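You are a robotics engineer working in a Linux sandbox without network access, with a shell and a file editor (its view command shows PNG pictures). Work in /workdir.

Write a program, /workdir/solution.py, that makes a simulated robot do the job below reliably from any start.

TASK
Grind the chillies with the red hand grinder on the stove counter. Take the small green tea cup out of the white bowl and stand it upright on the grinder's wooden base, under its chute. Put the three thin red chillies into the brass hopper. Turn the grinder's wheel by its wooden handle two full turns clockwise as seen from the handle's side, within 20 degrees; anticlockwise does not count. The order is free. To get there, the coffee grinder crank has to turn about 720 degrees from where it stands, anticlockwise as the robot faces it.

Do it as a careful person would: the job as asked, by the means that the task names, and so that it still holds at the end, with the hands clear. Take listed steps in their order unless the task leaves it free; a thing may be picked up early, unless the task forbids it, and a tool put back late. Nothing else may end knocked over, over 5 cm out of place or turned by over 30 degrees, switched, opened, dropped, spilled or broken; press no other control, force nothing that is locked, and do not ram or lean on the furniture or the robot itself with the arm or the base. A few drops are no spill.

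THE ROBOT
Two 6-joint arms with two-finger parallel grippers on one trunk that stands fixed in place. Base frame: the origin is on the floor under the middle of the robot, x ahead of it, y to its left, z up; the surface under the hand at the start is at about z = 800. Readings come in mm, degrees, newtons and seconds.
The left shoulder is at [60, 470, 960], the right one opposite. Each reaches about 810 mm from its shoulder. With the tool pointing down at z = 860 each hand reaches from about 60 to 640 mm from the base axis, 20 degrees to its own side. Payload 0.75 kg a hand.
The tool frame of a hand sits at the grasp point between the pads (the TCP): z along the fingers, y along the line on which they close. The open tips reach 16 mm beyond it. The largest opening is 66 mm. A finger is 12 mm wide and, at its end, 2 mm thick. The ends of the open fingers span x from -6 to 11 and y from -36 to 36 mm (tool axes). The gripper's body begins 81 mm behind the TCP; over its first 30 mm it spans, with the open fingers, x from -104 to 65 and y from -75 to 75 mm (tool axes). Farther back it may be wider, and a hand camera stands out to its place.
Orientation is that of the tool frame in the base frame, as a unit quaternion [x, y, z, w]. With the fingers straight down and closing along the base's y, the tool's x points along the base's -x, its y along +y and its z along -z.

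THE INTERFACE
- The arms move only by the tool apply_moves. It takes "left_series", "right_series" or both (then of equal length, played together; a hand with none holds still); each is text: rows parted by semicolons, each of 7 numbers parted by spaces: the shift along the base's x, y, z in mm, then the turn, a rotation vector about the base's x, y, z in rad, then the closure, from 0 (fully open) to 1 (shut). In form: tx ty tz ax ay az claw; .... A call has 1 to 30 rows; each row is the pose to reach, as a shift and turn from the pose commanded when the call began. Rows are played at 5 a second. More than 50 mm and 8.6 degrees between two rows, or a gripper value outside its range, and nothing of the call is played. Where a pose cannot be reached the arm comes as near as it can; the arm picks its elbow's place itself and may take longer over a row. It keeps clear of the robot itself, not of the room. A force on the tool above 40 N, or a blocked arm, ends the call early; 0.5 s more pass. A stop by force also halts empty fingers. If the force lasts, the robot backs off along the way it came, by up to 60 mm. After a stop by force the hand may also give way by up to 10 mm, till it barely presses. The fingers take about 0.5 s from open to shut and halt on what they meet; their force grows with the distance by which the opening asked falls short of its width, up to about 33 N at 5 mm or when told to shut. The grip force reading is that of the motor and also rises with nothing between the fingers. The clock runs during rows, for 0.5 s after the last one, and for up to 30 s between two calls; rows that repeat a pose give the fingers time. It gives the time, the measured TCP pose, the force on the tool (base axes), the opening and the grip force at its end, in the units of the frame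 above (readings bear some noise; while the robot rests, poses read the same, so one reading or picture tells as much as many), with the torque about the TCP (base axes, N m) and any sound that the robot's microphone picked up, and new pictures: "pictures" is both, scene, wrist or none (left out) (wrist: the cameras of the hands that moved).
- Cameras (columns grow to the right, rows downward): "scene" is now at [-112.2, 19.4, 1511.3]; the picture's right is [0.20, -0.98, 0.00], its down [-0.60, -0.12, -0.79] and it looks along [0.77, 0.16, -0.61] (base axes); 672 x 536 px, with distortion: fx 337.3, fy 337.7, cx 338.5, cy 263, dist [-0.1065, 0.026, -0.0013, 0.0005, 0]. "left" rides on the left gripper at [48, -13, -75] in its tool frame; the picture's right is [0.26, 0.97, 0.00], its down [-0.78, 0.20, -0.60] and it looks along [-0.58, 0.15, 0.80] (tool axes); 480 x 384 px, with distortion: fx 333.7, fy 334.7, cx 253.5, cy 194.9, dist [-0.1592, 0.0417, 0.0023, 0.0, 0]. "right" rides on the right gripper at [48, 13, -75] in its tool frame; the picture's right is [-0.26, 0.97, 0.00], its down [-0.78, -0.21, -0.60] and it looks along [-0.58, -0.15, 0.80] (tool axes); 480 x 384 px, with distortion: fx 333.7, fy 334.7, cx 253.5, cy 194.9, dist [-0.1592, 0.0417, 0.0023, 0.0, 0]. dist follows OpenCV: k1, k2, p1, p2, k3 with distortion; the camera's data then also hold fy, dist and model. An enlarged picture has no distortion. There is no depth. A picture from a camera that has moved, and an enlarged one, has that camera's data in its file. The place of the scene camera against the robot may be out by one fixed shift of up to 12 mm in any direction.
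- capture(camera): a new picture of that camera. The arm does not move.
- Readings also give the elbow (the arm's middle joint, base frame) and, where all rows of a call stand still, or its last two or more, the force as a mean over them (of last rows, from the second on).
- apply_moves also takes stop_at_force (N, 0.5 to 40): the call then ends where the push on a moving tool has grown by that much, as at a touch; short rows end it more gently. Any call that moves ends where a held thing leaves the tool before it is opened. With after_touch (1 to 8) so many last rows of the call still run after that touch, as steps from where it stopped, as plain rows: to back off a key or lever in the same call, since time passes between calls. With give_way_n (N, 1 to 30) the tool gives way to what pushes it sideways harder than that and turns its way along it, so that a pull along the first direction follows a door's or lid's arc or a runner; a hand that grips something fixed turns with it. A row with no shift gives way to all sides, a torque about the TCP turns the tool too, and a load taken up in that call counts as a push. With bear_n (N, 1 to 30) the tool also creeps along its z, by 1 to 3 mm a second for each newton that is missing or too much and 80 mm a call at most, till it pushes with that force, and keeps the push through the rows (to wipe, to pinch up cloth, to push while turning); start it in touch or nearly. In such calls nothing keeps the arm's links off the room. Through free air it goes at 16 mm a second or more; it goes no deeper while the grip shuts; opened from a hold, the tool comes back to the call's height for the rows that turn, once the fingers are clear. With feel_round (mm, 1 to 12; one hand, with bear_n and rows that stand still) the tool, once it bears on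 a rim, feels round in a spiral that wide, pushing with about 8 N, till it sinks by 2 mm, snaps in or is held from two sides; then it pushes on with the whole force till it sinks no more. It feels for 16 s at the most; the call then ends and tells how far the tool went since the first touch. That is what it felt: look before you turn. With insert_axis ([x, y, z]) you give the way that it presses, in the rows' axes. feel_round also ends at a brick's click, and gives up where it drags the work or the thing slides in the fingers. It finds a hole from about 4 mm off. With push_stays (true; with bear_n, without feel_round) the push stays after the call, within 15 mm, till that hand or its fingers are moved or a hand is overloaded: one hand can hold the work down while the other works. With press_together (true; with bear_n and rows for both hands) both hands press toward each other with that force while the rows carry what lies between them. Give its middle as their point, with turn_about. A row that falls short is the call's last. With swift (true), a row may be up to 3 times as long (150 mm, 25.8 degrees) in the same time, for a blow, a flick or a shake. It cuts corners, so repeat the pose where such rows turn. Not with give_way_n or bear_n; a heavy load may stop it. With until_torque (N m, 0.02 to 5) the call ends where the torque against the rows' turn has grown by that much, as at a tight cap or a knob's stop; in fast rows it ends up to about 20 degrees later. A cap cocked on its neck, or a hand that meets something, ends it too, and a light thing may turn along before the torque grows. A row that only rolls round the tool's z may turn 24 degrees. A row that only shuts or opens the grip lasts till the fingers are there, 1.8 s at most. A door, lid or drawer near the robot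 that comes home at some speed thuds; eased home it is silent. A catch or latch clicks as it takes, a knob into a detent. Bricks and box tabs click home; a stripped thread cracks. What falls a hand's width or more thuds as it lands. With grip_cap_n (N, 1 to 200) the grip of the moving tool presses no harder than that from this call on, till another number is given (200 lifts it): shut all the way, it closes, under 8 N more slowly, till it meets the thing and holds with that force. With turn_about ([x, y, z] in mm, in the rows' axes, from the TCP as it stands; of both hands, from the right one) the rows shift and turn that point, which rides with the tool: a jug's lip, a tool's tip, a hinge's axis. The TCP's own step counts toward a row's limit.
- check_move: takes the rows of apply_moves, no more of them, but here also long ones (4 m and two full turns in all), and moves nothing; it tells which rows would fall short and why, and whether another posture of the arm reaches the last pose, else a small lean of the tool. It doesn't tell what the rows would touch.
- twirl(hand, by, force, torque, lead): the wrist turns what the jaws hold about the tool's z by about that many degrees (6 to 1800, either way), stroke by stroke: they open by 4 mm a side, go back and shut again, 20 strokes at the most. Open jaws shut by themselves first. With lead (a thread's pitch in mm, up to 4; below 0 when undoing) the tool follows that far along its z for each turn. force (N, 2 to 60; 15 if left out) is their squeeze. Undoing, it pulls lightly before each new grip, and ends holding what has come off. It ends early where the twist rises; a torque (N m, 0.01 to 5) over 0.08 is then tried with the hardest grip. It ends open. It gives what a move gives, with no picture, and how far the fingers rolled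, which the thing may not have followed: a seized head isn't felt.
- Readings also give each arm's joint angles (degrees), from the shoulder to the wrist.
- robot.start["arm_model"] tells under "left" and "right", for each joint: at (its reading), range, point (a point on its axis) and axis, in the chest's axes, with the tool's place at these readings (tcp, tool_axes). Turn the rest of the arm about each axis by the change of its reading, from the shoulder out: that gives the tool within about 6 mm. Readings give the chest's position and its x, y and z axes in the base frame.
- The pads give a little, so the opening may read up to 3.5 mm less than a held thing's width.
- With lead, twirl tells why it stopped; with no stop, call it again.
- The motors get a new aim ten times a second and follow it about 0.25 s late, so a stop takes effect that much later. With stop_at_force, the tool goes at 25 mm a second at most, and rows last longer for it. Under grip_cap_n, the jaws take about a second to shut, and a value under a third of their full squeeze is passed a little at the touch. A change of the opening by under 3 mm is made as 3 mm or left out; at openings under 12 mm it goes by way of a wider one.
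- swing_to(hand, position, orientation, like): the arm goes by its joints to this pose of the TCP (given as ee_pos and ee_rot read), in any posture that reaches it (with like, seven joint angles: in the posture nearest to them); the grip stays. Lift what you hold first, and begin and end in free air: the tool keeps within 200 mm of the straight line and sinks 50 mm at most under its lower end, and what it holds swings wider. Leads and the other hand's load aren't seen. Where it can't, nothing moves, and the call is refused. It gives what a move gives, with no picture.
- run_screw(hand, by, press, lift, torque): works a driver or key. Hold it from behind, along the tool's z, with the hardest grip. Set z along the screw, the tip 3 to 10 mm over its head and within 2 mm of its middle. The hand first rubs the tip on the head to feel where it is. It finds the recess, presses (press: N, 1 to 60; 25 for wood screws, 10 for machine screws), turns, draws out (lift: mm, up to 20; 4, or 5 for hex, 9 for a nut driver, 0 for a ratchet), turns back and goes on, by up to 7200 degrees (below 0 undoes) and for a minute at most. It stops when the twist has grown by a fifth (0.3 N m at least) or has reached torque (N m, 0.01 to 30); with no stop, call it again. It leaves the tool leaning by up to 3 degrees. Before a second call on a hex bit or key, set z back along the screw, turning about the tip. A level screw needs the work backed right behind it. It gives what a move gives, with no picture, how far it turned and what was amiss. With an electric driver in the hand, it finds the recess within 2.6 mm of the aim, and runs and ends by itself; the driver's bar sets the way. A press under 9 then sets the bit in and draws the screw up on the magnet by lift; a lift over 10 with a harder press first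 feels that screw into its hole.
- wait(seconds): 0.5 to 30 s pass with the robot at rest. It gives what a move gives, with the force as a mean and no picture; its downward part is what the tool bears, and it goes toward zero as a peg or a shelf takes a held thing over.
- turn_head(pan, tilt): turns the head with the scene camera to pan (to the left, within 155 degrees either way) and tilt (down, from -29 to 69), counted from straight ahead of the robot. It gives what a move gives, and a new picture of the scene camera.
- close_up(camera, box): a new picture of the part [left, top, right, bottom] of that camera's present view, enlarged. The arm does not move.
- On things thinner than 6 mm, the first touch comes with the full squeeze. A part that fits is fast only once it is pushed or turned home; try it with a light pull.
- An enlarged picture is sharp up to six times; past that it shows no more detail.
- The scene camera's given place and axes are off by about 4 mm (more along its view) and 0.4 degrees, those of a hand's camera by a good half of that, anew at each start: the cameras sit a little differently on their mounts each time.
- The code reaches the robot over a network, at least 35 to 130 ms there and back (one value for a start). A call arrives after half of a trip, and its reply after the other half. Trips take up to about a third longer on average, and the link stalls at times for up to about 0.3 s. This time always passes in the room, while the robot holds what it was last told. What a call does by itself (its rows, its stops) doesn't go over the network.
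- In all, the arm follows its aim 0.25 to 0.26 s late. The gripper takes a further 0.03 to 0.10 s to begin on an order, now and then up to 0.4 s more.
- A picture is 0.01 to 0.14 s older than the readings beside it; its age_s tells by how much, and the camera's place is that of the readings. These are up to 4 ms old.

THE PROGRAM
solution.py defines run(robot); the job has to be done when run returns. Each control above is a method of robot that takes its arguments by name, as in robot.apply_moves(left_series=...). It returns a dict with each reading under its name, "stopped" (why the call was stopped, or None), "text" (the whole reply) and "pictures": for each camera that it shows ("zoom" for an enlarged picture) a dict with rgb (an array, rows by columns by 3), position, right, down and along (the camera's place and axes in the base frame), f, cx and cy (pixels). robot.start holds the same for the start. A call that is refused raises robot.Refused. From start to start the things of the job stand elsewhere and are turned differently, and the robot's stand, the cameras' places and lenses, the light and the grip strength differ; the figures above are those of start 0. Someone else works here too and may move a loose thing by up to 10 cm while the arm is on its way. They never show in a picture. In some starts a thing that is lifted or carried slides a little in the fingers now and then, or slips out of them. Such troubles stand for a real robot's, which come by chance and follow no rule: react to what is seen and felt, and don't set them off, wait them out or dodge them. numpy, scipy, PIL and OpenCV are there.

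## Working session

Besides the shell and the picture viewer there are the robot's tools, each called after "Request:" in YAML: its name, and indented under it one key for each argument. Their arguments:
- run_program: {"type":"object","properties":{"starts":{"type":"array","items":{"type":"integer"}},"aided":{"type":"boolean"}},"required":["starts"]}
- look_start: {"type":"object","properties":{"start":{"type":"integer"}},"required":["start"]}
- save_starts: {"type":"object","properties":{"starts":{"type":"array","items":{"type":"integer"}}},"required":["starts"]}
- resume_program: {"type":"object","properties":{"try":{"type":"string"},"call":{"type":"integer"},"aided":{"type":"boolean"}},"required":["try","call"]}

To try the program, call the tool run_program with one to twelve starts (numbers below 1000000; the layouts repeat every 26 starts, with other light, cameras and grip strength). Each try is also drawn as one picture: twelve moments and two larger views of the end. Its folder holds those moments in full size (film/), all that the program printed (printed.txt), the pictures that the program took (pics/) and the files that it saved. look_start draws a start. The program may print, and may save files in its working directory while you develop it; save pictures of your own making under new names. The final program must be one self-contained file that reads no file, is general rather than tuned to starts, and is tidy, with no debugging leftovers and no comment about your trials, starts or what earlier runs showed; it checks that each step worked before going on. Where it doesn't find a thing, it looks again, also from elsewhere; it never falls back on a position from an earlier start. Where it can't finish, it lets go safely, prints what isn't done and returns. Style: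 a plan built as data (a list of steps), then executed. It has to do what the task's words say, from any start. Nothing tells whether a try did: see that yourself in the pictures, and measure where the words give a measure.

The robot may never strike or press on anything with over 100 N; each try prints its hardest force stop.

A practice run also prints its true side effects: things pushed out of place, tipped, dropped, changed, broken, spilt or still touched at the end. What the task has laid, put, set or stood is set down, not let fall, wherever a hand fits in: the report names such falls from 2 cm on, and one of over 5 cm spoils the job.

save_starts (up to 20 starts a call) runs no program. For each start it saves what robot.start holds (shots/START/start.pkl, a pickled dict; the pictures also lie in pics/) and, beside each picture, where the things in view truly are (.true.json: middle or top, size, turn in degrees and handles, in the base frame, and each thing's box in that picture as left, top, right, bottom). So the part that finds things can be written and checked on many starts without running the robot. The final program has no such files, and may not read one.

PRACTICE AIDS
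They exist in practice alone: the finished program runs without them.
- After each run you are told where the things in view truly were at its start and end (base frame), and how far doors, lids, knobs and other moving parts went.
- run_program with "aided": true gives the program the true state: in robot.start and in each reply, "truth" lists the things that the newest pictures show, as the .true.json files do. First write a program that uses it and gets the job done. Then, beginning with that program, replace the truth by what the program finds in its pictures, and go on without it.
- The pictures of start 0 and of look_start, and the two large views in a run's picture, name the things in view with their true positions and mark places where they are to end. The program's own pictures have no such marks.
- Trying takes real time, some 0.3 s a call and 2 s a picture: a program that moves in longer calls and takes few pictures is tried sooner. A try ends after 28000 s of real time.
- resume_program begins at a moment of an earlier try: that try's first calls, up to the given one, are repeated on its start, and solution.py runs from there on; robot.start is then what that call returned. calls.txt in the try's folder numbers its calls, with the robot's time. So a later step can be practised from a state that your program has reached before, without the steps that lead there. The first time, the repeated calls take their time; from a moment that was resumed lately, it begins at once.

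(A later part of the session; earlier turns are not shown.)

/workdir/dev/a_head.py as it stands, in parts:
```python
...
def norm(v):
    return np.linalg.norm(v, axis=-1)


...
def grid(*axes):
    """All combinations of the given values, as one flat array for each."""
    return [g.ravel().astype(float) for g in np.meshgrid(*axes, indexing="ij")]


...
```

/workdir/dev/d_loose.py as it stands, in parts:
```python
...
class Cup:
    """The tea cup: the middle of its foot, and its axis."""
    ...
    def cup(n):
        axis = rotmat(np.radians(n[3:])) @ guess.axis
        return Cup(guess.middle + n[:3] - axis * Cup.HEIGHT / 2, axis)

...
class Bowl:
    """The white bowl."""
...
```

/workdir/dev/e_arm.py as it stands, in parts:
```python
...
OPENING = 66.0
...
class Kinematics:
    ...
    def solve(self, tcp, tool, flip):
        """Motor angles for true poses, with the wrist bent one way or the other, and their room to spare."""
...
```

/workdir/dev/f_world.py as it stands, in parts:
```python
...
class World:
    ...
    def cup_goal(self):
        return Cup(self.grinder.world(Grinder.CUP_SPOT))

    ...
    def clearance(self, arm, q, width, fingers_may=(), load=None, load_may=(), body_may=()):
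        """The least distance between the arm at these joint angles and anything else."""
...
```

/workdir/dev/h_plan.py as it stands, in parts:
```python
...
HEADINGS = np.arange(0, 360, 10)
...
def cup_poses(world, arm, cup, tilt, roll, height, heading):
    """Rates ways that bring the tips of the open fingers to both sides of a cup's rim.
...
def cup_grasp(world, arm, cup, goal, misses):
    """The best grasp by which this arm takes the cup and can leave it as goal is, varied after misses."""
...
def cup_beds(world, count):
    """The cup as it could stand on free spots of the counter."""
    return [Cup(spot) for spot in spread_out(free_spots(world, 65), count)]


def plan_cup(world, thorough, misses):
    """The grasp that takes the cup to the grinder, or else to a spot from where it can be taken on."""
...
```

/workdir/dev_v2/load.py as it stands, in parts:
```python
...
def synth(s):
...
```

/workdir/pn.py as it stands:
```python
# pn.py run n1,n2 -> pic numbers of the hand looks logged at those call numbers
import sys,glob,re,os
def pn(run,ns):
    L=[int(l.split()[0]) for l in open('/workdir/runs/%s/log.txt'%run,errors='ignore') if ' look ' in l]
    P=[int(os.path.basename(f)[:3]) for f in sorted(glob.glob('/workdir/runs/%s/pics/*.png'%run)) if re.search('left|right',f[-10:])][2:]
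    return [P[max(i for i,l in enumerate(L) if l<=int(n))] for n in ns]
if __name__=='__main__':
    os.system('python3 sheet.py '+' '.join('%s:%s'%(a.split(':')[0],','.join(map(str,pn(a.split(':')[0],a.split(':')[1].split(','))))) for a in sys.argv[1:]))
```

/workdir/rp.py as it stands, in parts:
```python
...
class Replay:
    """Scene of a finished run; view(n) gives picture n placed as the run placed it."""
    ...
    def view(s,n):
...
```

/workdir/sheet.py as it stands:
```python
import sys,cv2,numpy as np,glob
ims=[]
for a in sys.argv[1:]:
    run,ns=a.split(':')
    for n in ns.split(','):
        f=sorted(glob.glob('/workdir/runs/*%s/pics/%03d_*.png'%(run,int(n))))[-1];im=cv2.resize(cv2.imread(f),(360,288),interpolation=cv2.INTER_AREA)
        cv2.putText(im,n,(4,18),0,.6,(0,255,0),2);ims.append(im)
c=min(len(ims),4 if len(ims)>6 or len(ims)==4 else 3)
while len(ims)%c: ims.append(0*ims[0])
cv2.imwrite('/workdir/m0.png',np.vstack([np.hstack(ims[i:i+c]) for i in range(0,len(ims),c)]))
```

```bash
cd /workdir; cat dev/h_plan.py; cat dev/zdebug.py; cat rp.py
```

```text
# ---------------------------------------------------------------- choosing poses

NEVER = 1e6


def strain(gap, spare, least=3.0):
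    """The cost of a pose, from its distance to other things and to the arm's limits."""
    cost = (np.maximum(22 - gap, 0) / 7) ** 2 + (np.maximum(16 - spare, 0) / 9) ** 2
    return np.where((gap > least) & (spare > 1), cost, NEVER)


def rate(world, arm, places, tools, width, least=3.0, **allowed):
    """Joint angles and cost for each way of bending the wrist and each candidate.

    A candidate is one orientation of the tool and a few places that it passes in a row."""
    q, spare = np.zeros((2, *places.shape[:2], 6)), np.zeros((2, len(places)))
    for part in slices(len(places), 2000):
        for side, flip in enumerate((1, -1)):
            q[side, part], left = arm.solve(places[part], tools[part, None], flip)
            spare[side, part] = np.minimum(left, 2 * (np.abs(q[side, part, :, 4]) - 9)).min(-1)
    good = np.argwhere((spare > 1) & (np.abs(np.diff(q, axis=2)).max((2, 3), initial=0) < 60))
    gap = np.full(spare.shape, -np.inf)
    for part in slices(len(good), 1000 // places.shape[1]):
        chosen = tuple(good[part].T)
        gap[chosen] = world.clearance(arm, q[chosen], width, **allowed).min(-1)
    return q, strain(gap, spare, least)


def travel(q, start):
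    """A small cost for getting from start to these joint angles."""
    return np.abs(q - start) @ np.array([3, 3, 3, 6, 5, 2]) / 1000


def vantage(world, arm, spots, tilts):
    """The cost and joint angles of the best pose from which the hand's camera sees these spots."""
    heading, tilt, roll, away = grid(np.arange(0, 360, 30), tilts, np.arange(0, 360, 45), (230, 300))
    axes = pointing(heading, tilt, roll)
    lens = spots.mean(0) - axes[..., 2] * away[:, None]
    tools = axes @ turn(0, 14) @ arm.lens_axes
    q, cost = rate(world, arm, (lens - tools @ arm.lens)[:, None], tools, OPENING, least=24)
    cost = cost + travel(q[:, :, 0], arm.q) + tilt / 100
    for earlier in arm.looked[-4:]:
        cost = cost + 2 * np.exp(-(norm(q[:, :, 0] - earlier) / 70) ** 2)
    for flip, i in np.array(np.unravel_index(np.argsort(cost, axis=None)[:60], cost.shape)).T:
        if cost[flip, i] < NEVER:
            cost[flip, i] += 6 * world.grinder.hides(spots, lens[i], 4.0, 12.0).mean() - 100
    flip, i = np.unravel_index(cost.argmin(), cost.shape)
    return cost[flip, i] + 100, q[flip, i, 0]


def free_spots(world, room):
    """Places on the bare counter with room around them, those between the arms first."""
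    x, y = grid(np.arange(-600, 601, 30), np.arange(-600, 601, 30))
    spots = world.grinder.origin + np.c_[x, y, 0 * x]
    gap = world.distance(spots + 12 * UP, ("counter",))
    for chilli in world.chillies:
        gap = np.minimum(gap, chilli.distance(spots))
    good = (gap > room) & (world.clutter.depth(spots) > 70) & (world.clutter.depth(spots) < 300)
    far = np.max([norm(spots - arm.shoulder) for arm in world.arms], axis=0) - 0.7 * np.minimum(gap, 110)
    return spots[good][np.argsort(far[good])]


def spread_out(spots, count):
    """The first few of these spots that lie apart."""
    chosen = []
    for spot in spots:
        if len(chosen) < count and all(norm(spot - other) > 65 for other in chosen):
            chosen.append(spot)
    return chosen


def whim(misses, count):
    """Small costs by chance, so that a grasp that has missed is not simply repeated."""
    return np.random.default_rng(misses).uniform(0, 3 * min(misses, 4), count)


def cheapest(options):
    return min(options, key=lambda option: option.cost)


class Grasp:
    """The cheapest of some ways to take or to leave a thing: an orientation, and places from afar to the end.

    way holds the numbers that tell how the thing sits in the fingers, and onward where it is to be left."""

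    def __init__(self, arm, q, cost, places, tools, ways=()):
        flip, self.number = np.unravel_index(cost.argmin(), cost.shape)
        self.arm, self.q, self.cost = arm, q[flip, self.number], cost[flip, self.number]
        self.places, self.tool = places[self.number], tools[self.number]
        self.arms, self.way, self.onward = [arm], [numbers[self.number] for numbers in ways], None

    def then(self, onward, cost):
        grasp = copy.copy(self)
        grasp.onward, grasp.cost = onward, self.cost + cost
        return grasp


# -- the cup

HEADINGS = np.arange(0, 360, 10)


def cup_load(cup, tcp, tool):
    """Balls that cover a cup between the fingers, in tool axes."""
    hoops = cup.foot + np.vstack([ring(UP * 36, 21, 8), ring(UP * 9, 13, 6)]) @ cup.axes.T
    return np.c_[(hoops - tcp) @ tool, np.full(len(hoops), 9.0)]


def cup_poses(world, arm, cup, tilt, roll, height, heading):
    """Rates ways that bring the tips of the open fingers to both sides of a cup's rim.

    The places lead in from afar, then up until the cup is free, then a little aside."""
    tools = cup.axes @ pointing(heading, tilt, roll)
    end = cup.foot + np.outer(height, cup.axis) - tools @ np.array([2.5, 0, 7.0])
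    above = end + UP * (72.0 if world.bowl and world.bowl.distance(cup.middle) < 45 else 14.0)
    aside = above + 12 * UP + 60 * np.cross(UP, tools[..., 1]) * np.cos(np.radians(roll))[:, None]
    places = np.stack([*(end - back * tools[..., 2] for back in (75, 45, 22, 0)), above, aside], 1)
    q, cost = rate(world, arm, places, tools, OPENING, -3.0, fingers_may=("cup",), body_may=("cup",))
    return q, cost + travel(q[:, :, 0], arm.q) + (height - 35) / 3, places, tools


def cup_grasp(world, arm, cup, goal, misses):
    """The best grasp by which this arm takes the cup and can leave it as goal is, varied after misses."""
    ways = grid([0, 10, 20, *range(28, 66, 3)], (0, 180), (35, 39, 43), HEADINGS)
    q, cost, places, tools = cup_poses(world, arm, cup, *ways)
    later = cup_poses(world, arm, goal, *ways)[1].reshape(2, -1, len(HEADINGS)).min(-1)
    cost = cost + np.repeat(later, len(HEADINGS), axis=1) + whim(misses, len(tools))
    return Grasp(arm, q, cost, places, tools, ways[:3])


def cup_leave(world, arm, way, goal):
    """The best way to leave a cup that is held like this as goal is."""
    q, cost, places, tools = cup_poses(world, arm, goal, *grid(*way, HEADINGS))
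    return Grasp(arm, q, cost + 4 * (np.sign(q[:, :, 0, 4]) != np.sign(arm.q[4])), places, tools).then(goal, 0)


def cup_beds(world, count):
    """The cup as it could stand on free spots of the counter."""
    return [Cup(spot) for spot in spread_out(free_spots(world, 65), count)]


def plan_cup(world, thorough, misses):
    """The grasp that takes the cup to the grinder, or else to a spot from where it can be taken on."""
    def best(cup, goal):
        return cheapest(cup_grasp(world, arm, cup, goal, misses) for arm in world.arms)

    options = [best(world.cup, world.cup_goal())]
    for bed in cup_beds(world, 6) if thorough and options[0].cost > 28 else []:
        take = best(world.cup, bed)
        if take.cost < NEVER / 2:
            options.append(take.then(bed, 4 + best(bed, world.cup_goal()).cost))
    return cheapest(options)


def plan_righting(world, misses):
    """The way to stroke the upper edge of a lying cup's mouth toward its foot, so that it tips upright."""
    cup, tools = world.cup, pointing(*grid(HEADINGS, np.arange(0, 61, 5), np.arange(0, 360, 30)))
    way, edge = turn(2, bearing(cup.axis))[:, 0], cup.top - Cup.RADIUS * cup.axes[:, 0]
    tips = edge + np.outer([26, 26, -10, -42, -42], way) + np.outer([45, -7, -5, -5, 45], UP)
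    places, options = tips - (tools @ TIPS)[:, None], []
    for arm in world.arms:
        q, cost = rate(world, arm, places, tools, 14.0, 0.0, fingers_may=("cup",))
        awkward = 10 * np.maximum(tools[..., 2] @ way, 0) + 6 * np.abs(tools[..., 1] @ way) + whim(misses, len(tools))
        options.append(Grasp(arm, q, cost + awkward + travel(q[:, :, 0], arm.q), places, tools))
    return cheapest(options)


# -- the chillies

TIPS = np.array([2.5, 0.0, 11.0])


def chilli_load(tilt, roll, hold):
    """Balls along a chilli that was taken so, in tool axes."""
    return np.c_[TIPS + np.outer(np.linspace(-26, 26, 5) - hold, pointing(0, tilt, roll)[0]), np.full(5, 4.0)]


def chilli_poses(world, arm, chilli, tilt, roll, hold, lean, skew, width):
    """Rates ways that bring the finger tips down on both sides of a chilli."""
    tools = turn(2, bearing(chilli.way) + skew) @ turn(0, lean) @ pointing(0, tilt, roll)
    tips, floor = hand_balls(arm.hand, width - 6)[0], chilli.middle[2] - Chilli.RADIUS
    end = chilli.middle + np.outer(hold, chilli.way) - tools @ TIPS
    end[:, 2] = floor + 0.5 - (placed(tips, np.zeros(3), tools)[..., 2] - tips[:, 3]).min(-1)
    places = np.stack([chilli.middle - tools @ np.array([-14.0, 0, 76]), end - 22 * tools[..., 2], end], 1)
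    q, cost = rate(world, arm, places + 8 * UP * (floor > COUNTER + 5), tools, width, fingers_may=("counter",))
    for other in world.chillies:
        if other is not chilli:
            cost = cost + np.maximum(6 - other.distance(placed(tips, end, tools)).min(-1), 0)
    return q, cost + travel(q[:, :, 0], arm.q), places, tools


def chilli_grasp(world, arm, chilli, misses, hopper=None):
    """The best way to take a chilli, varied after misses; with a hopper, one that also lets it be laid in low."""
    tilts, rolls, holds, leans = np.arange(-60, 61, 10), (0, 180), (-18, -9, 0), (0, -10, 10, -20, 20)
    later = [hopper.drop(chilli_load(*way)).cost if hopper else 0 for way in zip(*grid(tilts, rolls, holds))]
    tilt, roll, hold, lean = grid(tilts, rolls, holds, leans)
    awkward = np.repeat(later, len(leans)) + (tilt / 45) ** 2 + (lean / 7) ** 2 + np.abs(hold + 15) / 4
    awkward += whim(misses, len(tilt))
    options = []
    for skew, width, extra in ((0, 32, 0), (0, 22, 2), (25, 32, 4), (-25, 32, 4), (45, 42, 8), (-45, 42, 8)):
        if not options or cheapest(options).cost > extra + 3:
            q, cost, places, tools = chilli_poses(world, arm, chilli, tilt, roll, hold, lean, skew, width)
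            options.append(Grasp(arm, q, cost + awkward + extra, places, tools, (tilt, roll, hold, 0 * tilt + width)))
    return cheapest(options)


def chilli_leave(world, arm, way, laid):
    """The way to lay a chilli that is held like this on the counter again."""
    return Grasp(arm, *chilli_poses(world, arm, laid, *grid(*way[:3], 0), 0, 24.0)).then(laid, 0)


def chilli_beds(world, count):
    """Ways in which a chilli could lie on free spots of the counter."""
    return [Chilli(spot + Chilli.RADIUS * UP, turn(2, heading)[:, 0])
            for spot in spread_out(free_spots(world, 60), count) for heading in range(0, 360, 45)]


def plan_chilli(world, thorough, chilli, misses):
    """The grasp that takes this chilli to the hopper, or else to a spot from where it can be taken on."""
    hoppers = [Hopper(world, arm) for arm in world.arms]

    def best(target):
        return cheapest(chilli_grasp(world, hopper.arm, target, misses, hopper) for hopper in hoppers)

    options = [best(chilli)]
    if thorough and options[0].cost > 24:
        take = cheapest(chilli_grasp(world, arm, chilli, misses) for arm in world.arms)
        for laid in chilli_beds(world, 3) if take.cost + 10 < options[0].cost else []:
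            leave = chilli_leave(world, take.arm, take.way, laid)
            if leave.cost < 6:
                options.append(take.then(laid, 8 + leave.cost + best(laid).cost))
    return cheapest(options)


class Hopper:
    """The poses in which an arm's finger tips fit into the hopper."""

    REST, FALL = 217.0, 38.0

    def __init__(self, world, arm):
        self.arm, self.grinder = arm, world.grinder
        heading, tilt, roll, beyond, height = grid(np.arange(0, 360, 20), np.arange(0, 71, 10), np.arange(0, 360, 30),
                                                   (0, 10, 20), np.arange(232, 282, 7))
        tools = pointing(heading, tilt, roll)
        end = self.grinder.world(Grinder.COLUMN) + np.outer(height, UP) + beyond[:, None] * turn(2, heading)[..., 0]
        places = (end - tools @ TIPS)[:, None] + np.array([45.0, 18, 0])[:, None] * (UP - tools[..., 2])[:, None]
        q, cost = rate(world, arm, places, tools, 20.0, 4.0)
        good = (cost < NEVER).any(0) | (np.arange(len(tools)) == 0)
        self.q, self.cost, self.places, self.tools = q[:, good], cost[:, good], places[good], tools[good]

    def drop(self, load):
        """The best way to lay in a chilli that is held like this."""
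        points = self.grinder.local(placed(load, self.places[:, -1], self.tools)) - Grinder.COLUMN
        fall = points[..., 2].mean(1) - self.REST
        fits = (Grinder.SHAPE(points).min(1) > 3) & (norm(points[..., :2]).max(1) < 48) & (fall < self.FALL)
        fits &= points[..., 2].min(1) > self.REST
        cost = self.cost + (np.maximum(fall - 10, 0) / 7) ** 2 + NEVER * ~fits + travel(self.q[:, :, 0], self.arm.q)
        return Grasp(self.arm, self.q, cost, self.places, self.tools)


# -- the wheel and the grinder

class Strokes:
    """The cheapest run of strokes that turns the crank to an angle, out of all the ways to hold its handle."""

    STEP, OPENING, BACK = 10, 48.0, 45.0

    def __init__(self, world, goal):
        self.grinder = world.grinder
        self.skew, self.side, self.along, self.offset = grid(np.arange(-30, 91, 15), (0, 180), (100, 112),
                                                             np.arange(0, 360, 15))
        ways, angles = np.arange(len(self.skew))[:, None], self.grinder.angle + np.arange(0, 360, self.STEP)
        tcp, tools = self.pose(ways, angles)
        tcp, tools = tcp.reshape(-1, 1, 3), tools.reshape(-1, 3, 3)
        shape, tables = (2, len(ways), len(angles)), []
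        allowed = dict(fingers_may=("handle",), body_may=("handle",))
        for arm in world.arms:
            q, hold = rate(world, arm, tcp, tools, 24.0, **allowed)
            good, end = (hold < NEVER).any(0), np.full(hold.shape, NEVER)
            places = tcp[good] - np.array([self.BACK, 20, 0])[:, None] * tools[good, None, :, 2]
            end[:, good] = rate(world, arm, places, tools[good], self.OPENING, **allowed)[1]
            tables.append((q.reshape(shape + (6,)), hold.reshape(shape), end.reshape(shape)))
        q, hold, end = (np.array(table) for table in zip(*tables))
        self.cost, run = self.chain(q, hold + (3 * np.sin(np.radians(self.offset)) ** 4)[:, None], end, goal)
        self.run = [(world.arms[number], 1 - 2 * flip, *rest) for number, flip, *rest in run]
        self.arms = [arm for arm in world.arms if any(stroke[0] is arm for stroke in self.run)]

    def pose(self, way, angle):
        """The TCP and the tool's axes for a way of holding the handle when the crank is at that angle."""
        grinder = self.grinder
        tool = grinder.axes @ turn(0, 90 - angle + self.offset[way]) @ pointing(180, self.skew[way], self.side[way])
        return grinder.world(grinder.crank(angle, self.along[way])) - tool @ np.array([2.5, 0, 0]), tool

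    def chain(self, q, hold, end, goal):
        """The least cost, and its strokes as (arm's number, bend of the wrist, way, first angle, last angle)."""
        start, shape, count = self.grinder.angle, hold.shape[:3], hold.shape[3]
        length = max(1, int(round((goal - start) / self.STEP)))
        hold, end, q = hold.reshape(-1, count), end.reshape(-1, count), q.reshape(-1, count, 6)
        jump = np.abs(q - np.roll(q, 1, 1)).max(-1) > 30
        best = {0: (0.0, [])}
        for a in range(length):
            worst = hold[:, a % count]
            for b in range(a + 1, min(a + 20, length) + 1) if a in best else []:
                worst = np.maximum(worst, hold[:, b % count] + NEVER * jump[:, b % count])
                cost = best[a][0] + 6 + worst * (1 + (b - a) / 12) + (end[:, a % count] + end[:, b % count]) / 2
                if cost.min() < best.get(b, (NEVER / 3,))[0]:
                    angles = start + a * self.STEP, goal if b == length else start + b * self.STEP
                    best[b] = (cost.min(), best[a][1] + [(*np.unravel_index(cost.argmin(), shape), *angles)])
        return best.get(length, (NEVER, []))


OVERHANG = 25.0


def plan_drag(world, target, misses=0, new=False):
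    """The best way to hold the grinder's column while it is slid to target; a new place must have room itself.

    A stretched arm is avoided, as its own friction would use up the force that the sliding needs."""
    home = world.grinder
    shift, twist = target.world(Grinder.COLUMN) - home.world(Grinder.COLUMN), wrap(target.yaw - home.yaw)
    stages = [home.moved(t * shift, t * twist) for t in np.linspace(0, 1, 5)]
    board = np.array(grid([-1, 0, 1], np.linspace(-1, 1, 5), 1)).T * Grinder.BASE
    outside = np.vstack([board, ring(Grinder.HUB, Grinder.CRANK + 7, 16, 0), ring(Grinder.COLUMN + UP * 271, 58, 8),
                         home.crank(home.angle or 0.0, np.array([96.0, 127.0]))])
    room = [min(world.distance(stage.world(outside), ("grinder", "counter", "cup")).min(),
                world.clutter.depth(stage.world(board)).min() + 14 + OVERHANG,
                *(chilli.distance(stage.world(board)).min() - 12 for chilli in world.chillies)) for stage in stages]
    blocked = NEVER * (min(room) < min(room[0], 14 if new else room[-1], 14) - 2)
    ways = pointing(*grid(np.arange(0, 360, 15), (60, 70, 80, 90), (0, 180)))
    options = []
    for arm in world.arms:
        rated = []
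        for stage in stages:
            tools = stage.axes @ ways
            places = stage.world(Grinder.COLUMN + 88 * UP) + np.array([-75.0, -35, 6])[:, None] * tools[:, None, :, 2]
            rated.append((*rate(world.supposing(stage), arm, places, tools, OPENING), places, tools))
        q, cost, places, tools = zip(*rated)
        cost = np.max(cost, axis=0) + blocked + NEVER * (np.abs(np.diff(q, axis=0)).max((0, 3, 4)) > 45)
        span = norm(np.array(places)[:, :, -1] - HAND * np.array(tools)[..., 2] - arm.shoulder).max(0)
        cost += (np.maximum(span - 440, 0) / 24) ** 2 + whim(misses, len(ways)) + travel(q[0][:, :, 0], arm.q)
        options.append(Grasp(arm, q[0], cost, places[0], tools[0], [span]))
    return cheapest(options).then(target, 0)


def plan_room(world, planner, cost):
    """A place for the grinder where planner finds a plan that is well below this cost, or None."""
    inward = np.r_[world.clutter.inward, 0]
    moves = sorted(np.array(grid((0, 25, 45, 65, 100, 135, 170), (0, -50, 50, -100, 100))).T, key=norm)
    best, cost = None, 0.8 * min(cost, NEVER / 4)
    for back, side in moves[1:]:
        target = world.grinder.moved(side * np.cross(UP, inward) - back * inward, 0)
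        far = np.hypot(back, side)
        total = 0.15 * far + 20 * (far > 48) + 2 * plan_drag(world, target, new=True).cost
        if total < cost - 24:
            total += planner(world.supposing(target), False).cost
            best, cost = (target, total) if total < cost else (best, cost)
    return best


# DEBUG
import time as _time, pickle as _pickle, traceback as _tb
np.set_printoptions(precision=1, suppress=True, linewidth=200)
_log = open("log.txt", "w")
_state = {"n": 0, "t": 0, "truth": {}}
def L(*a):
    print("%3d %5.0f" % (_state["n"], _state["t"]), *a, file=_log, flush=True)
class _Robot:
    def __init__(s, r):
        s.r = r; s.start = r.start; s.Refused = r.Refused
    def __getattr__(s, name):
        def call(**k):
            r = getattr(s.r, name)(**k); _state["n"] += 1; _state["t"] = r.get("t", _state["t"])
            if _state["n"] > 900: raise RuntimeError("too many calls")
            if r.get("stopped"): L("STOP", name, r["text"][:300].replace("\n", " | "))
            if "sound" in r.get("text", ""): L("SOUND", [l for l in r["text"].split("\n") if "sound" in l])
            for h in HANDS:
                if h + "_series" in k and norm(np.array(r[h + "_force"])) > 28: L("FORCE", h, r[h + "_force"])
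            if name == "capture" and k["camera"] != "scene": _state["pic"] = _state["n"]
            return r
        return call
def _wrap(cls, name, show):
    f = getattr(cls, name)
    def g(self, *a, **k):
        t = _time.time(); r = f(self, *a, **k)
        m = show(self, r, *a)
        if m is not None: L(name, m, "(%.0fs)" % (_time.time() - t) if _time.time() - t > 4 else "")
        return r
    setattr(cls, name, g)
_views = []
def _look(s, v, *a):
    _views.append((_state["n"], s.hand, s.q, s.width, s.errors, s.nudge, v.position, v.axes))
    return "%s sightings %d err %s nudge %s" % (s.hand, len(s.sightings), s.errors[:9], s.nudge)
_wrap(Arm, "look", _look)
_wrap(Arm, "grip", lambda s, r, *a: (s.hand, a, r))
_wrap(Arm, "settle", lambda s, r, tcp, *a: "at %s off %s f %s" % (tcp, s.tcp - tcp, s.force))
_wrap(World, "place_grinder", lambda s, r, g: "%s %.1f" % (g.origin, g.yaw) if s is _state["job"].world else None)
_wrap(World, "route", lambda s, r, *a: len(r))
_wrap(Scene, "find_cup", lambda s, r, *a: "%s %s %s" % (r, s.world.cup and s.world.cup.foot, "" if not s.world.cup or s.world.cup.axis[2] > 0.999 else np.int32(100 * s.world.cup.axis)))
_wrap(Scene, "find_chillies", lambda s, r, *a: ["%s %d %s" % (c.middle[:2], bearing(c.way), c.whole) for c in s.world.chillies])
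_wrap(Scene, "survey", lambda s, r, *a: "%s %.1f angle %s lift %.1f jars %s bowl %s" % (s.world.grinder.origin, s.world.grinder.yaw, s.world.grinder.angle, s.lift, np.int32(s.world.jars).tolist(), s.world.bowl and s.world.bowl.centre))
def _show(s, r, *a):
    if isinstance(r, Strokes):
        return "%.0f %s" % (r.cost, " ".join("%s%d:%d/%d" % (k[0].hand[0], k[4], r.skew[k[2]], r.offset[k[2]]) for k in r.run))
    o = r.onward
    return "%s %.1f way %s z %s at %s onward %s" % (r.arm.hand, r.cost, [int(v) for v in r.way], np.int32(100 * r.tool[:, 2]), np.int32(r.places[min(3, len(r.places) - 1)]), o.middle if isinstance(o, Chilli) else (o.foot, o.axis) if isinstance(o, Cup) else (o.origin, round(o.yaw)) if isinstance(o, Grinder) else o)
_wrap(Job, "prepare", _show)
_wrap(Job, "read_wheel", lambda s, r, *a: "%s %s" % (r, s.world.grinder.angle))
_wrap(Scene, "fit_near", lambda s, r, *a: "%.2f %s %.1f" % (r[0], r[1].origin, r[1].yaw))
_wrap(Job, "stroke", lambda s, r, st, arm, flip, way, a, b: "%s %d %.0f-%.0f" % (arm.hand, flip, a, b))
_init = Trouble.__init__
def _trouble(s, m, *a, **k):
    L("TROUBLE", m, "<", " < ".join(f.name for f in _tb.extract_stack()[::-1][1:7] if f.name != "g")); _init(s, m, *a, **k)
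Trouble.__init__ = _trouble
_run, _jinit = run, Job.__init__
def _ji(s, r):
    _jinit(s, r); _state["job"] = s
Job.__init__ = _ji
def run(robot):
    try:
        _run(_Robot(robot))
    except Exception:
        L(_tb.format_exc()); print("CRASH", _tb.format_exc().strip().split("\n")[-1])
    finally:
        j = _state["job"]; w = j.world; L("END")
        _pickle.dump(dict(views=_views, start=robot.start, lift=j.scene.lift, grinder=w and (*w.grinder.origin[:2], w.grinder.yaw), height=w and w.clutter and w.clutter.height, counter=w and (j.scene.counter.corner, j.scene.counter.rgb, j.scene.counter.known)), open("data.pkl", "wb"))
import os;os.environ["OMP_NUM_THREADS"]="1"
exec(open('/workdir/dev/load.py').read())
import re
def pic(f):
    d=json.load(open(f[:-4]+'.json'));d['rgb']=cv2.imread(f)[...,::-1];return d
class Replay:
    """Scene of a finished run; view(n) gives picture n placed as the run placed it."""
    def __init__(s,run,bowl=None):
        s.dir='/workdir/runs/'+run;D=s.D=pickle.load(open(s.dir+'/data.pkl','rb'));st=D['start']
        s.arms=[FA(h,st) for h in HANDS];log=open(s.dir+'/log.txt',errors='ignore').read()
        m=re.search(r'survey \[(.*?)\] (\S+) angle.*bowl (.*)',log);o=np.array(m.group(1).split(),float)
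        g=Grinder(*o[:2],float(m.group(2)),0.0)
        C=Clutter.__new__(Clutter);C.corner=D['counter'][0];C.inward=np.array([1.,0]);C.edge=np.array([200.,0]);C.build(D['height']>0,D['height']>240)
        S=s.S=Scene.__new__(Scene);S.arms=s.arms;S.world=s.W=World(g,C,s.arms)
        b=re.match(r'\[(.*?)\]',m.group(3));s.W.bowl=Bowl(np.array(b.group(1).split(),float)) if b else bowl and Bowl(bowl)
        s.hand=[int(os.path.basename(f)[:3]) for f in sorted(glob.glob(s.dir+'/pics/*.png')) if re.search('left|right',f[-10:])][2:]
    def view(s,n):
        f=glob.glob(s.dir+'/pics/%03d_*.png'%n)[0]
        for a in s.arms: a.q=a.rest
        if n in s.hand:
            _,h,q,w,e,nu,p,ax=s.D['views'][s.hand.index(n)];a=s.arms[HANDS.index(h)];a.q,a.width,a.errors,a.nudge=q,w,e,nu
            v=View(pic(f),a);v.position,v.axes=p,ax
        else:
            v=View(pic(f));v.position=v.position+s.D['lift']*UP
        return v
def sheet(ims,c=4,f='m0.png'):
    ims=[cv2.resize(i,(360,288),interpolation=cv2.INTER_AREA) for i in ims]
    while len(ims)%c: ims.append(0*ims[0])
    cv2.imwrite('/workdir/'+f,np.vstack([np.hstack(ims[i:i+c]) for i in range(0,len(ims),c)]))
```

```bash
cd /workdir; cat runs/023_start139/log.txt | cut -c1-190 | sed -n 1,200p | tail -75; python3 pn.py 023_start139:72,80,86
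```

```text
 77   198 grip ('right', (66.0,), 66.0) (28s)
 77   198 route 2 
 79   203 fit_near 0.70 [479.5 -54.2 800. ] -180.4 
 80   203 look right sightings 6 err [-7.4  8.8 -2.3 -0.4 -0.5  0.6  0.6 -0.4 -3.1] nudge [-0.2 -2.1  3. ] 
 80   203 find_cup True [ 734.3 -182.5  814. ]  
 81   207 FORCE right [-28.7, -12.3, 1.6]
 83   209 FORCE right [26.1, 12.2, -6.6]
 85   211 settle at [ 714.8 -187.9  869.9] off [-0.1  0.5  0.9] f [-3.6 -2.4 -8.8] (9s)
 86   211 look right sightings 6 err [-7.4  8.8 -2.3 -0.4 -0.5  0.6  0.6 -0.4 -3.1] nudge [-0.2 -2.1  3. ] 
 86   211 find_cup True [ 742.6 -183.   814. ]  
 87   213 FORCE right [-32.9, -14.8, 3.1]
 88   214 FORCE right [-29.6, -12.8, 6.1]
 89   216 FORCE right [32.5, 17.1, -4.3]
 90   217 STOP apply_moves t: 216.7 | left_ee_pos: [296.5, 470.2, 1158.8] | left_ee_rot: [-0.003, 1.0, -0.001, 0.0] | left_force: [4.7, -0.1, 5.4] | left_wrist_torque: [0.01, 0.3, -0.03] | l
 90   217 TROUBLE the right arm was stopped: stopped in row 2 (right hand): the force on the tool passed its limit at 40 N (the readings are from after the stop); the commanded pose is now t
 92   219 STOP apply_moves t: 218.7 | left_ee_pos: [296.4, 470.2, 1158.6] | left_ee_rot: [-0.003, 1.0, -0.001, 0.0] | left_force: [3.5, -1.2, 5.2] | left_wrist_torque: [0.0, 0.29, -0.05] | l
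 92   219 FORCE right [-32.4, -15.0, 2.3]
 92   219 TROUBLE the right arm was stopped: stopped in row 4 (right hand): the force on the tool passed its limit at 40 N (the readings are from after the stop); the commanded pose is now t
 92   219 prepare right 29.5 way [52, 180, 35] z [ 78   7 -61] at [ 735 -183  851] onward (array([449.4, 125.7, 800. ]), array([0., 0., 1.])) (26s)
 92   219 route 5 
 95   242 fit_near 0.69 [479.5 -54.2 800. ] -180.5 
 96   242 look right sightings 7 err [-7.9  8.1 -2.2 -0.4 -0.4  0.5  0.5 -0.4 -3. ] nudge [-0.5 -0.2 -0. ] 
 96   242 find_cup True [ 726.  -193.1  814. ]  
101   249 settle at [ 701.7 -195.3  864.9] off [ 0.2 -0.8  1.8] f [-9.  -7.1  9.4] (13s)
102   249 look right sightings 7 err [-7.9  8.1 -2.2 -0.4 -0.4  0.5  0.5 -0.4 -3. ] nudge [-0.5 -0.2 -0. ] 
102   249 find_cup True [ 724.1 -194.6  814. ]  
102   249 TROUBLE the cup has been moved < take_cup < stand_cup < carry_out < run < run < <module>
103   251 TROUBLE no hand gets there < prepare < take_cup < stand_cup < carry_out < run
104   283 TROUBLE no hand gets there < prepare < take_cup < stand_cup < carry_out < run
104   283 TROUBLE no hand gets there < prepare < take_cup < stand_cup < carry_out < run
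104   283 TROUBLE no hand gets there < prepare < take_cup < stand_cup < carry_out < run
104   283 route 1 
106   319 fit_near 0.67 [479.5 -54.2 800. ] -180.4 
112   319 find_chillies [] 
112   319 TROUBLE no hand gets there < prepare < take_cup < stand_cup < carry_out < run
112   319 TROUBLE no hand gets there < prepare < take_cup < stand_cup < carry_out < run
112   319 TROUBLE no hand gets there < prepare < take_cup < stand_cup < carry_out < run
112   319 TROUBLE no hand gets there < prepare < take_cup < stand_cup < carry_out < run
113   319 fit_near 0.69 [479.5 -54.2 800. ] -180.4 (56s)
114   319 read_wheel True 0.7590569332242012 
114   319 prepare 24 r160:60/180 r330:60/180 r520:60/180 r721:60/180 (11s)
115   362 grip ('right', (48.0,), 47.9) (23s)
115   362 route 2 
118   372 fit_near 0.66 [479.8 -54.2 800. ] -180.3 
119   374 settle at [369.   -0.6 963.1] off [-0.5 -0.4 -1.3] f [ -7.1 -12.6   5.1] 
120   377 grip ('right', (0, 12), 23.4) (7s)
124   391 grip ('right', (48.0,), 48.2) 
125   393 stroke right 1 1-161 (104s)
125   393 route 2 
127   399 fit_near 0.67 [479.9 -54.3 800. ] -180.2 
129   402 settle at [ 365.3 -165.7  990.7] off [-0.4  0.1  0.8] f [-1.5 -0.3 -8.3] 
130   406 grip ('right', (0, 12), 23.1) (9s)
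134   421 grip ('right', (48.0,), 48.2) 
135   423 stroke right 1 161-331 (86s)
135   423 route 2 
137   429 fit_near 0.68 [479.6 -54.3 800. ] -180.3 
138   431 settle at [369.  -11.2 921.5] off [-0.5 -0.   0.2] f [ -6.3 -13.5   4.3] 
139   434 grip ('right', (0, 12), 23.4) (9s)
143   451 grip ('right', (48.0,), 48.5) 
144   452 stroke right 1 331-521 (92s)
144   452 route 2 
146   458 fit_near 0.69 [479.7 -54.4 800. ] -180.2 
148   461 settle at [ 365.3 -165.7  990.7] off [ 0.3 -0.4 -0.8] f [-1.  -2.4 -9.2] 
149   464 grip ('right', (0, 12), 23.1) (8s)
153   482 grip ('right', (48.0,), 48.5) 
154   484 stroke right 1 521-721 (92s)
154   484 route 3 
157   492 read_wheel True 717.5727634504437 
158   492 fit_near 0.71 [479.4 -54.2 800. ] -180.5 
164   492 find_chillies [] 
164   492 TROUBLE no hand gets there < prepare < take_cup < stand_cup < carry_out < run
164   492 TROUBLE no hand gets there < prepare < take_cup < stand_cup < carry_out < run
164   492 TROUBLE no hand gets there < prepare < take_cup < stand_cup < carry_out < run
164   492 TROUBLE no hand gets there < prepare < take_cup < stand_cup < carry_out < run
164   492 END
```

View /workdir/m0.png

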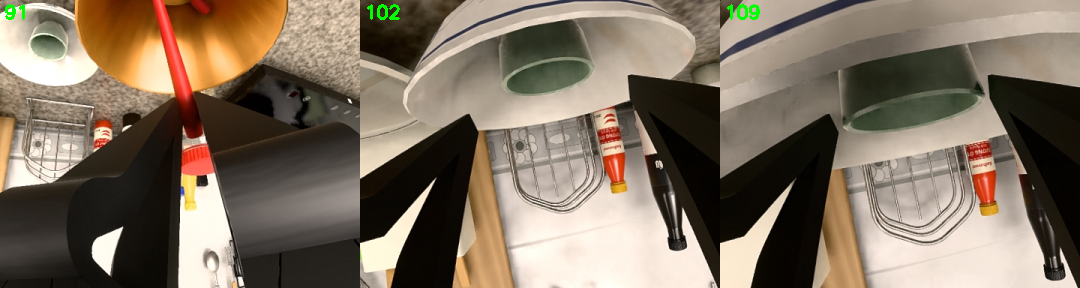

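```bash
cd /workdir; cat t28.py; cat dev/load.py; grep -n "survey\|find_cup\|prepare" runs/023_start139/log.txt | head -12 | cut -c1-220; cat pn.py; ls runs/023_start139; cat runs/023_start139/printed.txt | tail -30 | cut -c1-250
```

```text
import os;os.environ['OMP_NUM_THREADS']='1';os.environ['OPENBLAS_NUM_THREADS']='1'
exec(open('dev/load.py').read())
def show(p,t):
    o=p.onward
    print('  %s %.0f'%(p.arm.hand,p.cost),[int(v) for v in p.way],np.int32(100*p.tool[:,2]),o and (o.foot,o.axis),'%.0fs'%(time.time()-t),flush=True)
for s in map(int,sys.argv[1:]):
    W=synth(s);W.chillies=[];print(s,W.cup.foot,end='')
    t=time.time();show(plan_cup(W,True,0),t)
import sys,time,pickle,json,glob,os
for _f in sorted(glob.glob('/workdir/dev/[a-z]_*.py')): exec(compile(open(_f).read(),_f,'exec'))
np.set_printoptions(precision=1,suppress=True,linewidth=200)
def shot(s):
    d=pickle.load(open(f'/workdir/shots/{s}/start.pkl','rb'))
    return d,json.load(open(f'/workdir/shots/{s}/pics/000_scene.true.json'))['things']
def draw(v,pts,col=(0,255,0),k=2,im=None):
    if im is None: im=cv2.resize(v.rgb[:,:,::-1],None,fx=k,fy=k,interpolation=cv2.INTER_CUBIC)
    for u in v.project(pts): cv2.circle(im,tuple(int(a) for a in ((u+.5)*k-.5)*16),20,col,-1,cv2.LINE_AA,4)
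    return im
class FA(Arm):
    def __init__(s,h,st,q=None):
        Kinematics.__init__(s,h,st);s.q=np.delete(np.array(st[h+'_joint angles']),2) if q is None else q;s.width=66
def synth(s):
    st,T=shot(s);tg=[x for x in T if x['name']=='coffee grinder'][0]
    cup=np.array([x for x in T if x['name']=='tea cup'][0]['centre'][:2]+[800.]) if s!=20 else np.array([286,1035,800.])
    A=turn(2,90 if s==20 else 0);g=Grinder(*tg['centre'][:2],tg["yaw"],0.0)
    C=Clutter.__new__(Clutter);C.corner=np.round(g.origin[:2])-620;C.inward=A[:2,0];C.edge=(cup+A@[-357,0,0])[:2]
    p=(level_grid(C.corner+2,(310,310),4)-cup)@A
    C.build(((p[...,0]>-75)&(p[...,1]>405))|(norm(p[...,:2]-(30,-200))<114),p[...,0]>9e9)
    arms=[FA('right',st),FA('left',st,np.array([0,-19.3,90.8,0,108.9,0]))]
    W=World(g,C,arms);W.bowl=Bowl(cup);W.cup=Cup(cup+14*UP);W.jars=[cup+A@[55,294,227],cup+A@[25,-399,245]]
    W.chillies=[Chilli(x['centre'],turn(2,x['yaw'])[:,0]) for x in T if x['name']=='chilli']
    return W
1: 10     1 find_cup True [ 723.7 -180.9  814. ]  (12s)
3: 10     1 survey [479.4 -54.3 800. ] -180.4 angle 1.1167181804776192 lift -11.5 jars [[773, 110, 1027], [761, -584, 1045]] bowl [ 720.5 -178.7  800. ] (28s)
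10: 17    29 prepare right 16.3 way [-50, 180, 0, 32] z [ 48  59 -64] at [ 570 -359  816] onward None (55s)
33: 42   102 prepare left 18.2 way [30, 180, -18, 32] z [ 49  -3 -86] at [605 203 815] onward None (74s)
49: 58   136 prepare right 5.2 way [10, 180, -18, 32] z [  4 -16 -98] at [ 544 -263  816] onward None (7s)
66: 76   183 prepare right 32.2 way [49, 0, 35] z [ 72  20 -65] at [ 720 -181  855] onward (array([449.4, 125.7, 800. ]), array([0., 0., 1.])) (19s)
71: 80   203 find_cup True [ 734.3 -182.5  814. ]  
76: 86   211 find_cup True [ 742.6 -183.   814. ]  
85: 92   219 prepare right 29.5 way [52, 180, 35] z [ 78   7 -61] at [ 735 -183  851] onward (array([449.4, 125.7, 800. ]), array([0., 0., 1.])) (26s)
89: 96   242 find_cup True [ 726.  -193.1  814. ]  
92:102   249 find_cup True [ 724.1 -194.6  814. ]  
94:103   251 TROUBLE no hand gets there < prepare < take_cup < stand_cup < carry_out < run
# pn.py run n1,n2 -> pic numbers of the hand looks logged at those call numbers
import sys,glob,re,os
def pn(run,ns):
    L=[int(l.split()[0]) for l in open('/workdir/runs/%s/log.txt'%run,errors='ignore') if ' look ' in l]
    P=[int(os.path.basename(f)[:3]) for f in sorted(glob.glob('/workdir/runs/%s/pics/*.png'%run)) if re.search('left|right',f[-10:])][2:]
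    return [P[max(i for i,l in enumerate(L) if l<=int(n))] for n in ns]
if __name__=='__main__':
    os.system('python3 sheet.py '+' '.join('%s:%s'%(a.split(':')[0],','.join(map(str,pn(a.split(':')[0],a.split(':')[1].split(','))))) for a in sys.argv[1:]))
calls.txt
data.pkl
film
film.png
log.txt
pics
printed.txt
solution.py
While trying to stand the cup under the chute: the right arm was stopped: stopped in row 2 (right hand): the force on the tool passed its limit at 40 N (the readings are from after the stop); the commanded pose is now the measured one.
While drawing back: the right arm was stopped: stopped in row 4 (right hand): the force on the tool passed its limit at 40 N (the readings are from after the stop); the commanded pose is now the measured one.
While trying to stand the cup under the chute: the cup has been moved.
While trying to stand the cup under the chute: no hand gets there.
While trying to stand the cup under the chute: no hand gets there.
While trying to stand the cup under the chute: no hand gets there.
While trying to stand the cup under the chute: no hand gets there.
While trying to stand the cup under the chute: no hand gets there.
While trying to stand the cup under the chute: no hand gets there.
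While trying to stand the cup under the chute: no hand gets there.
While trying to stand the cup under the chute: no hand gets there.
While trying to stand the cup under the chute: no hand gets there.
While trying to stand the cup under the chute: no hand gets there.
While trying to stand the cup under the chute: no hand gets there.
While trying to stand the cup under the chute: no hand gets there.
Done: put the chillies into the hopper.
Not done: stand the cup under the chute.
Done: turn the wheel twice.
Done: put the grinder back.
Done: draw the hands back.
```

```bash
cd /workdir; cat > t38.py <<'E'
import os;os.environ['OMP_NUM_THREADS']='1';os.environ['OPENBLAS_NUM_THREADS']='1'
exec(open('dev/load.py').read())
for s in range(26):
    try: W=synth(s)
    except Exception as e: print(s,'x');continue
    print(s,W.cup.foot,[int(norm(W.cup.foot-a.shoulder)) for a in W.arms])
W=synth(9);W.chillies=[];arm=W.arms[0];arm.errors[:9]=[-7.4,8.8,-2.3,-.4,-.5,.6,.6,-.4,-3.1]
W.bowl=Bowl([720.5,-178.7])
for d in [(0,0),(3.5,-16),(10,0),(0,10),(0,-10),(-10,0),(7,7),(7,-7)]:
    W.cup=Cup([720.5+d[0],-178.7+d[1],814])
    ways = grid([0, 10, 20, *range(28, 75, 3)], (0, 180), (35, 39, 43), np.arange(-40,60,5))
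    q,cost,places,tools=cup_poses(W,arm,W.cup,*ways)
    out=[]
    for flip in (1,-1):
        qq,left=arm.solve(places,tools[:,None],flip)
        sp=np.minimum(left,2*(np.abs(qq[...,4])-9)).min(-1)
        ok=sp>1
        gap=np.full(len(sp),-99.)
        if ok.any(): gap[ok]=W.clearance(arm,qq[ok],OPENING,fingers_may=("cup",),body_may=("cup",)).min(-1)
        i=gap.argmax();out.append('gap %.1f spare %.1f %s'%(gap[i],sp[i],[int(w[i]) for w in ways]))
    print(d,'%.0f'%cost.min(),out)
E
python3 t38.py
```

```text
0 [635. -86. 814.] [706, 813]
1 [635. -86. 814.] [706, 813]
2 [635. -86. 814.] [706, 812]
3 [635. -86. 814.] [706, 813]
4 [ 685. -136.  814.] [723, 882]
5 [ 635. -186.  814.] [657, 884]
6 [ 685. -136.  814.] [723, 882]
7 [ 635. -186.  814.] [657, 884]
8 [ 635. -136.  814.] [680, 848]
9 [ 735. -186.  814.] [746, 952]
10 [ 685. -136.  814.] [723, 882]
11 [ 635. -186.  814.] [657, 884]
12 [ 685. -236.  814.] [683, 954]
13 [ 685. -136.  814.] [723, 882]
14 [ 685. -136.  814.] [723, 882]
15 [635. -86. 814.] [706, 813]
16 [ 635. -286.  814.] [621, 961]
17 [ 635. -136.  814.] [680, 847]
18 [635. -86. 814.] [706, 812]
19 [635. -86. 814.] [706, 813]
20 [ 286. 1035.  814.] [1528, 625]
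21 [685. -86. 814.] [748, 849]
22 [685. -86. 814.] [747, 848]
23 [ 585. -136.  814.] [639, 814]
24 [ 685. -236.  814.] [683, 954]
25 [ 735. -136.  814.] [767, 918]
(0, 0) 11 ['gap 6.2 spare 2.0 [43, 180, 43, 15]', 'gap 6.2 spare 2.0 [43, 180, 43, 15]']
(3.5, -16) 14 ['gap 1.0 spare 2.0 [43, 0, 43, 20]', 'gap 0.6 spare 3.7 [46, 0, 43, 5]']
(10, 0) 11 ['gap 6.0 spare 1.9 [46, 180, 43, 15]', 'gap 6.0 spare 1.9 [46, 180, 43, 15]']
(0, 10) 13 ['gap 2.9 spare 2.6 [46, 0, 43, 15]', 'gap 2.9 spare 2.6 [46, 0, 43, 15]']
(0, -10) 11 ['gap 5.0 spare 1.8 [43, 0, 43, 15]', 'gap 5.0 spare 1.8 [43, 0, 43, 15]']
(-10, 0) 10 ['gap 6.2 spare 3.9 [43, 0, 43, 10]', 'gap 6.2 spare 3.9 [43, 0, 43, 10]']
(7, 7) 11 ['gap 6.0 spare 2.3 [46, 180, 43, 30]', 'gap 6.0 spare 2.3 [46, 180, 43, 30]']
(7, -7) 13 ['gap 2.1 spare 4.7 [46, 180, 43, 10]', 'gap 2.1 spare 4.7 [46, 180, 43, 10]']
```

```bash
cd /workdir; cat > t39.py <<'E'
exec(open('rp.py').read())
R=Replay('023_start139');W=R.W;arm=R.arms[0];v=R.view(pn:=109)
print(arm.errors,arm.nudge)
W.clutter.edge=np.array([720.5-357,0]);W.jars=[np.array(j,float) for j in [[773, 110, 1027], [761, -584, 1045]]]
arm.nudge=np.zeros(3)
for d in [(0,0),(3.5,-16),(10,0),(0,10),(0,-10),(-10,0),(7,7),(7,-7)]:
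    W.cup=Cup([720.5+d[0],-178.7+d[1],814])
    ways = grid([0, 10, 20, *range(28, 66, 3)], (0, 180), (35, 39, 43), HEADINGS)
    q,cost,places,tools=cup_poses(W,arm,W.cup,*ways)
    out=[]
    for flip in (1,):
        qq,left=arm.solve(places,tools[:,None],flip)
        sp=np.minimum(left,2*(np.abs(qq[...,4])-9)).min(-1)
        ok=sp>1
        gap=np.full(len(sp),-99.)
        if ok.any(): gap[ok]=W.clearance(arm,qq[ok],OPENING,fingers_may=("cup",),body_may=("cup",)).min(-1)
        i=gap.argmax();out.append('gap %.1f spare %.1f %s n=%d'%(gap[i],sp[i],[int(w[i]) for w in ways],(gap>-3).sum()))
    print(d,'%.0f'%cost.min(),out)
    p=plan_cup(W,True,2);print('   plan %.0f'%p.cost,p.way,p.onward and p.onward.foot)
E
python3 t39.py
```

```text
[-7.4  8.8 -2.3 -0.4 -0.5  0.6  0.6 -0.4 -3.1 -0.7  1.1  0.5 -0.  -0.  -0.1] [-0.2 -2.1  3. ]
(0, 0) 10 ['gap 6.2 spare 3.0 [43, 180, 43, 20] n=77']
   plan 34 [np.float64(46.0), np.float64(0.0), np.float64(35.0)] [449.4 125.7 800. ]
(3.5, -16) 14 ['gap 1.0 spare 1.7 [43, 0, 43, 20] n=15']
   plan 1000002 [np.float64(46.0), np.float64(0.0), np.float64(35.0)] None
(10, 0) 11 ['gap 5.7 spare 2.8 [46, 180, 43, 20] n=37']
   plan 29 [np.float64(55.0), np.float64(0.0), np.float64(35.0)] [449.4 125.7 800. ]
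(0, 10) 12 ['gap 2.2 spare 3.9 [46, 0, 43, 20] n=29']
   plan 37 [np.float64(46.0), np.float64(0.0), np.float64(35.0)] [449.4 125.7 800. ]
(0, -10) 10 ['gap 4.6 spare 2.6 [43, 0, 43, 20] n=43']
   plan 1000002 [np.float64(46.0), np.float64(0.0), np.float64(35.0)] None
(-10, 0) 9 ['gap 6.2 spare 3.5 [43, 0, 43, 10] n=61']
   plan 1000002 [np.float64(46.0), np.float64(0.0), np.float64(35.0)] None
(7, 7) 11 ['gap 6.0 spare 1.9 [46, 180, 43, 30] n=40']
   plan 31 [np.float64(55.0), np.float64(0.0), np.float64(35.0)] [449.4 125.7 800. ]
(7, -7) 13 ['gap 2.1 spare 4.3 [46, 180, 43, 10] n=23']
   plan 40 [np.float64(46.0), np.float64(180.0), np.float64(39.0)] [449.4 125.7 800. ]
```

```bash
cd /workdir; cat > t39.py <<'E'
exec(open('rp.py').read())
R=Replay('023_start139');W=R.W;arm=R.arms[0];v=R.view(pn:=109);R.view(96) if 0 else 0
W.clutter.edge=np.array([720.5-357,0]);W.jars=[np.array(j,float) for j in [[773, 110, 1027], [761, -584, 1045]]]
arm.nudge=np.zeros(3)
W.cup=Cup([724,-194.6,814])
t=time.time()
for bed in cup_beds(W,14):
    print(bed.foot,['%.0f'%cup_grasp(W,a,W.cup,bed,0).cost for a in W.arms],['%.0f'%cup_grasp(W,a,bed,W.cup_goal(),0).cost for a in W.arms],'%.0f'%(time.time()-t))
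E
python3 t39.py
```

```text
[449.4 125.7 800. ] ['1000003', '1000001'] ['1000003', '2'] 5
[629.4   5.7 800. ] ['1000016', '1000003'] ['2000000', '3'] 7
[509.4 155.7 800. ] ['1000016', '1000001'] ['2000001', '2'] 11
[449.4 215.7 800. ] ['1000016', '1000001'] ['2000001', '2'] 16
[569.4 125.7 800. ] ['1000016', '1000001'] ['2000001', '2'] 19
[629.4  95.7 800. ] ['1000016', '1000002'] ['2000001', '2'] 22
[659.4 -54.3 800. ] ['1000016', '2000001'] ['2000000', '1000002'] 24
[ 449.4 -234.3  800. ] ['17', '2000001'] ['1000001', '1000002'] 28
[539.4 215.7 800. ] ['1000016', '1000001'] ['2000001', '2'] 33
[479.4 275.7 800. ] ['1000016', '1000001'] ['2000001', '2'] 37
[ 539.4 -234.3  800. ] ['19', '2000001'] ['1000001', '1000002'] 41
[599.4 185.7 800. ] ['1000016', '1000001'] ['2000001', '2'] 45
[ 449.4 -324.3  800. ] ['17', '2000001'] ['1000001', '1000002'] 49
[449.4 335.7 800. ] ['1000016', '1000001'] ['2000001', '2'] 54
```

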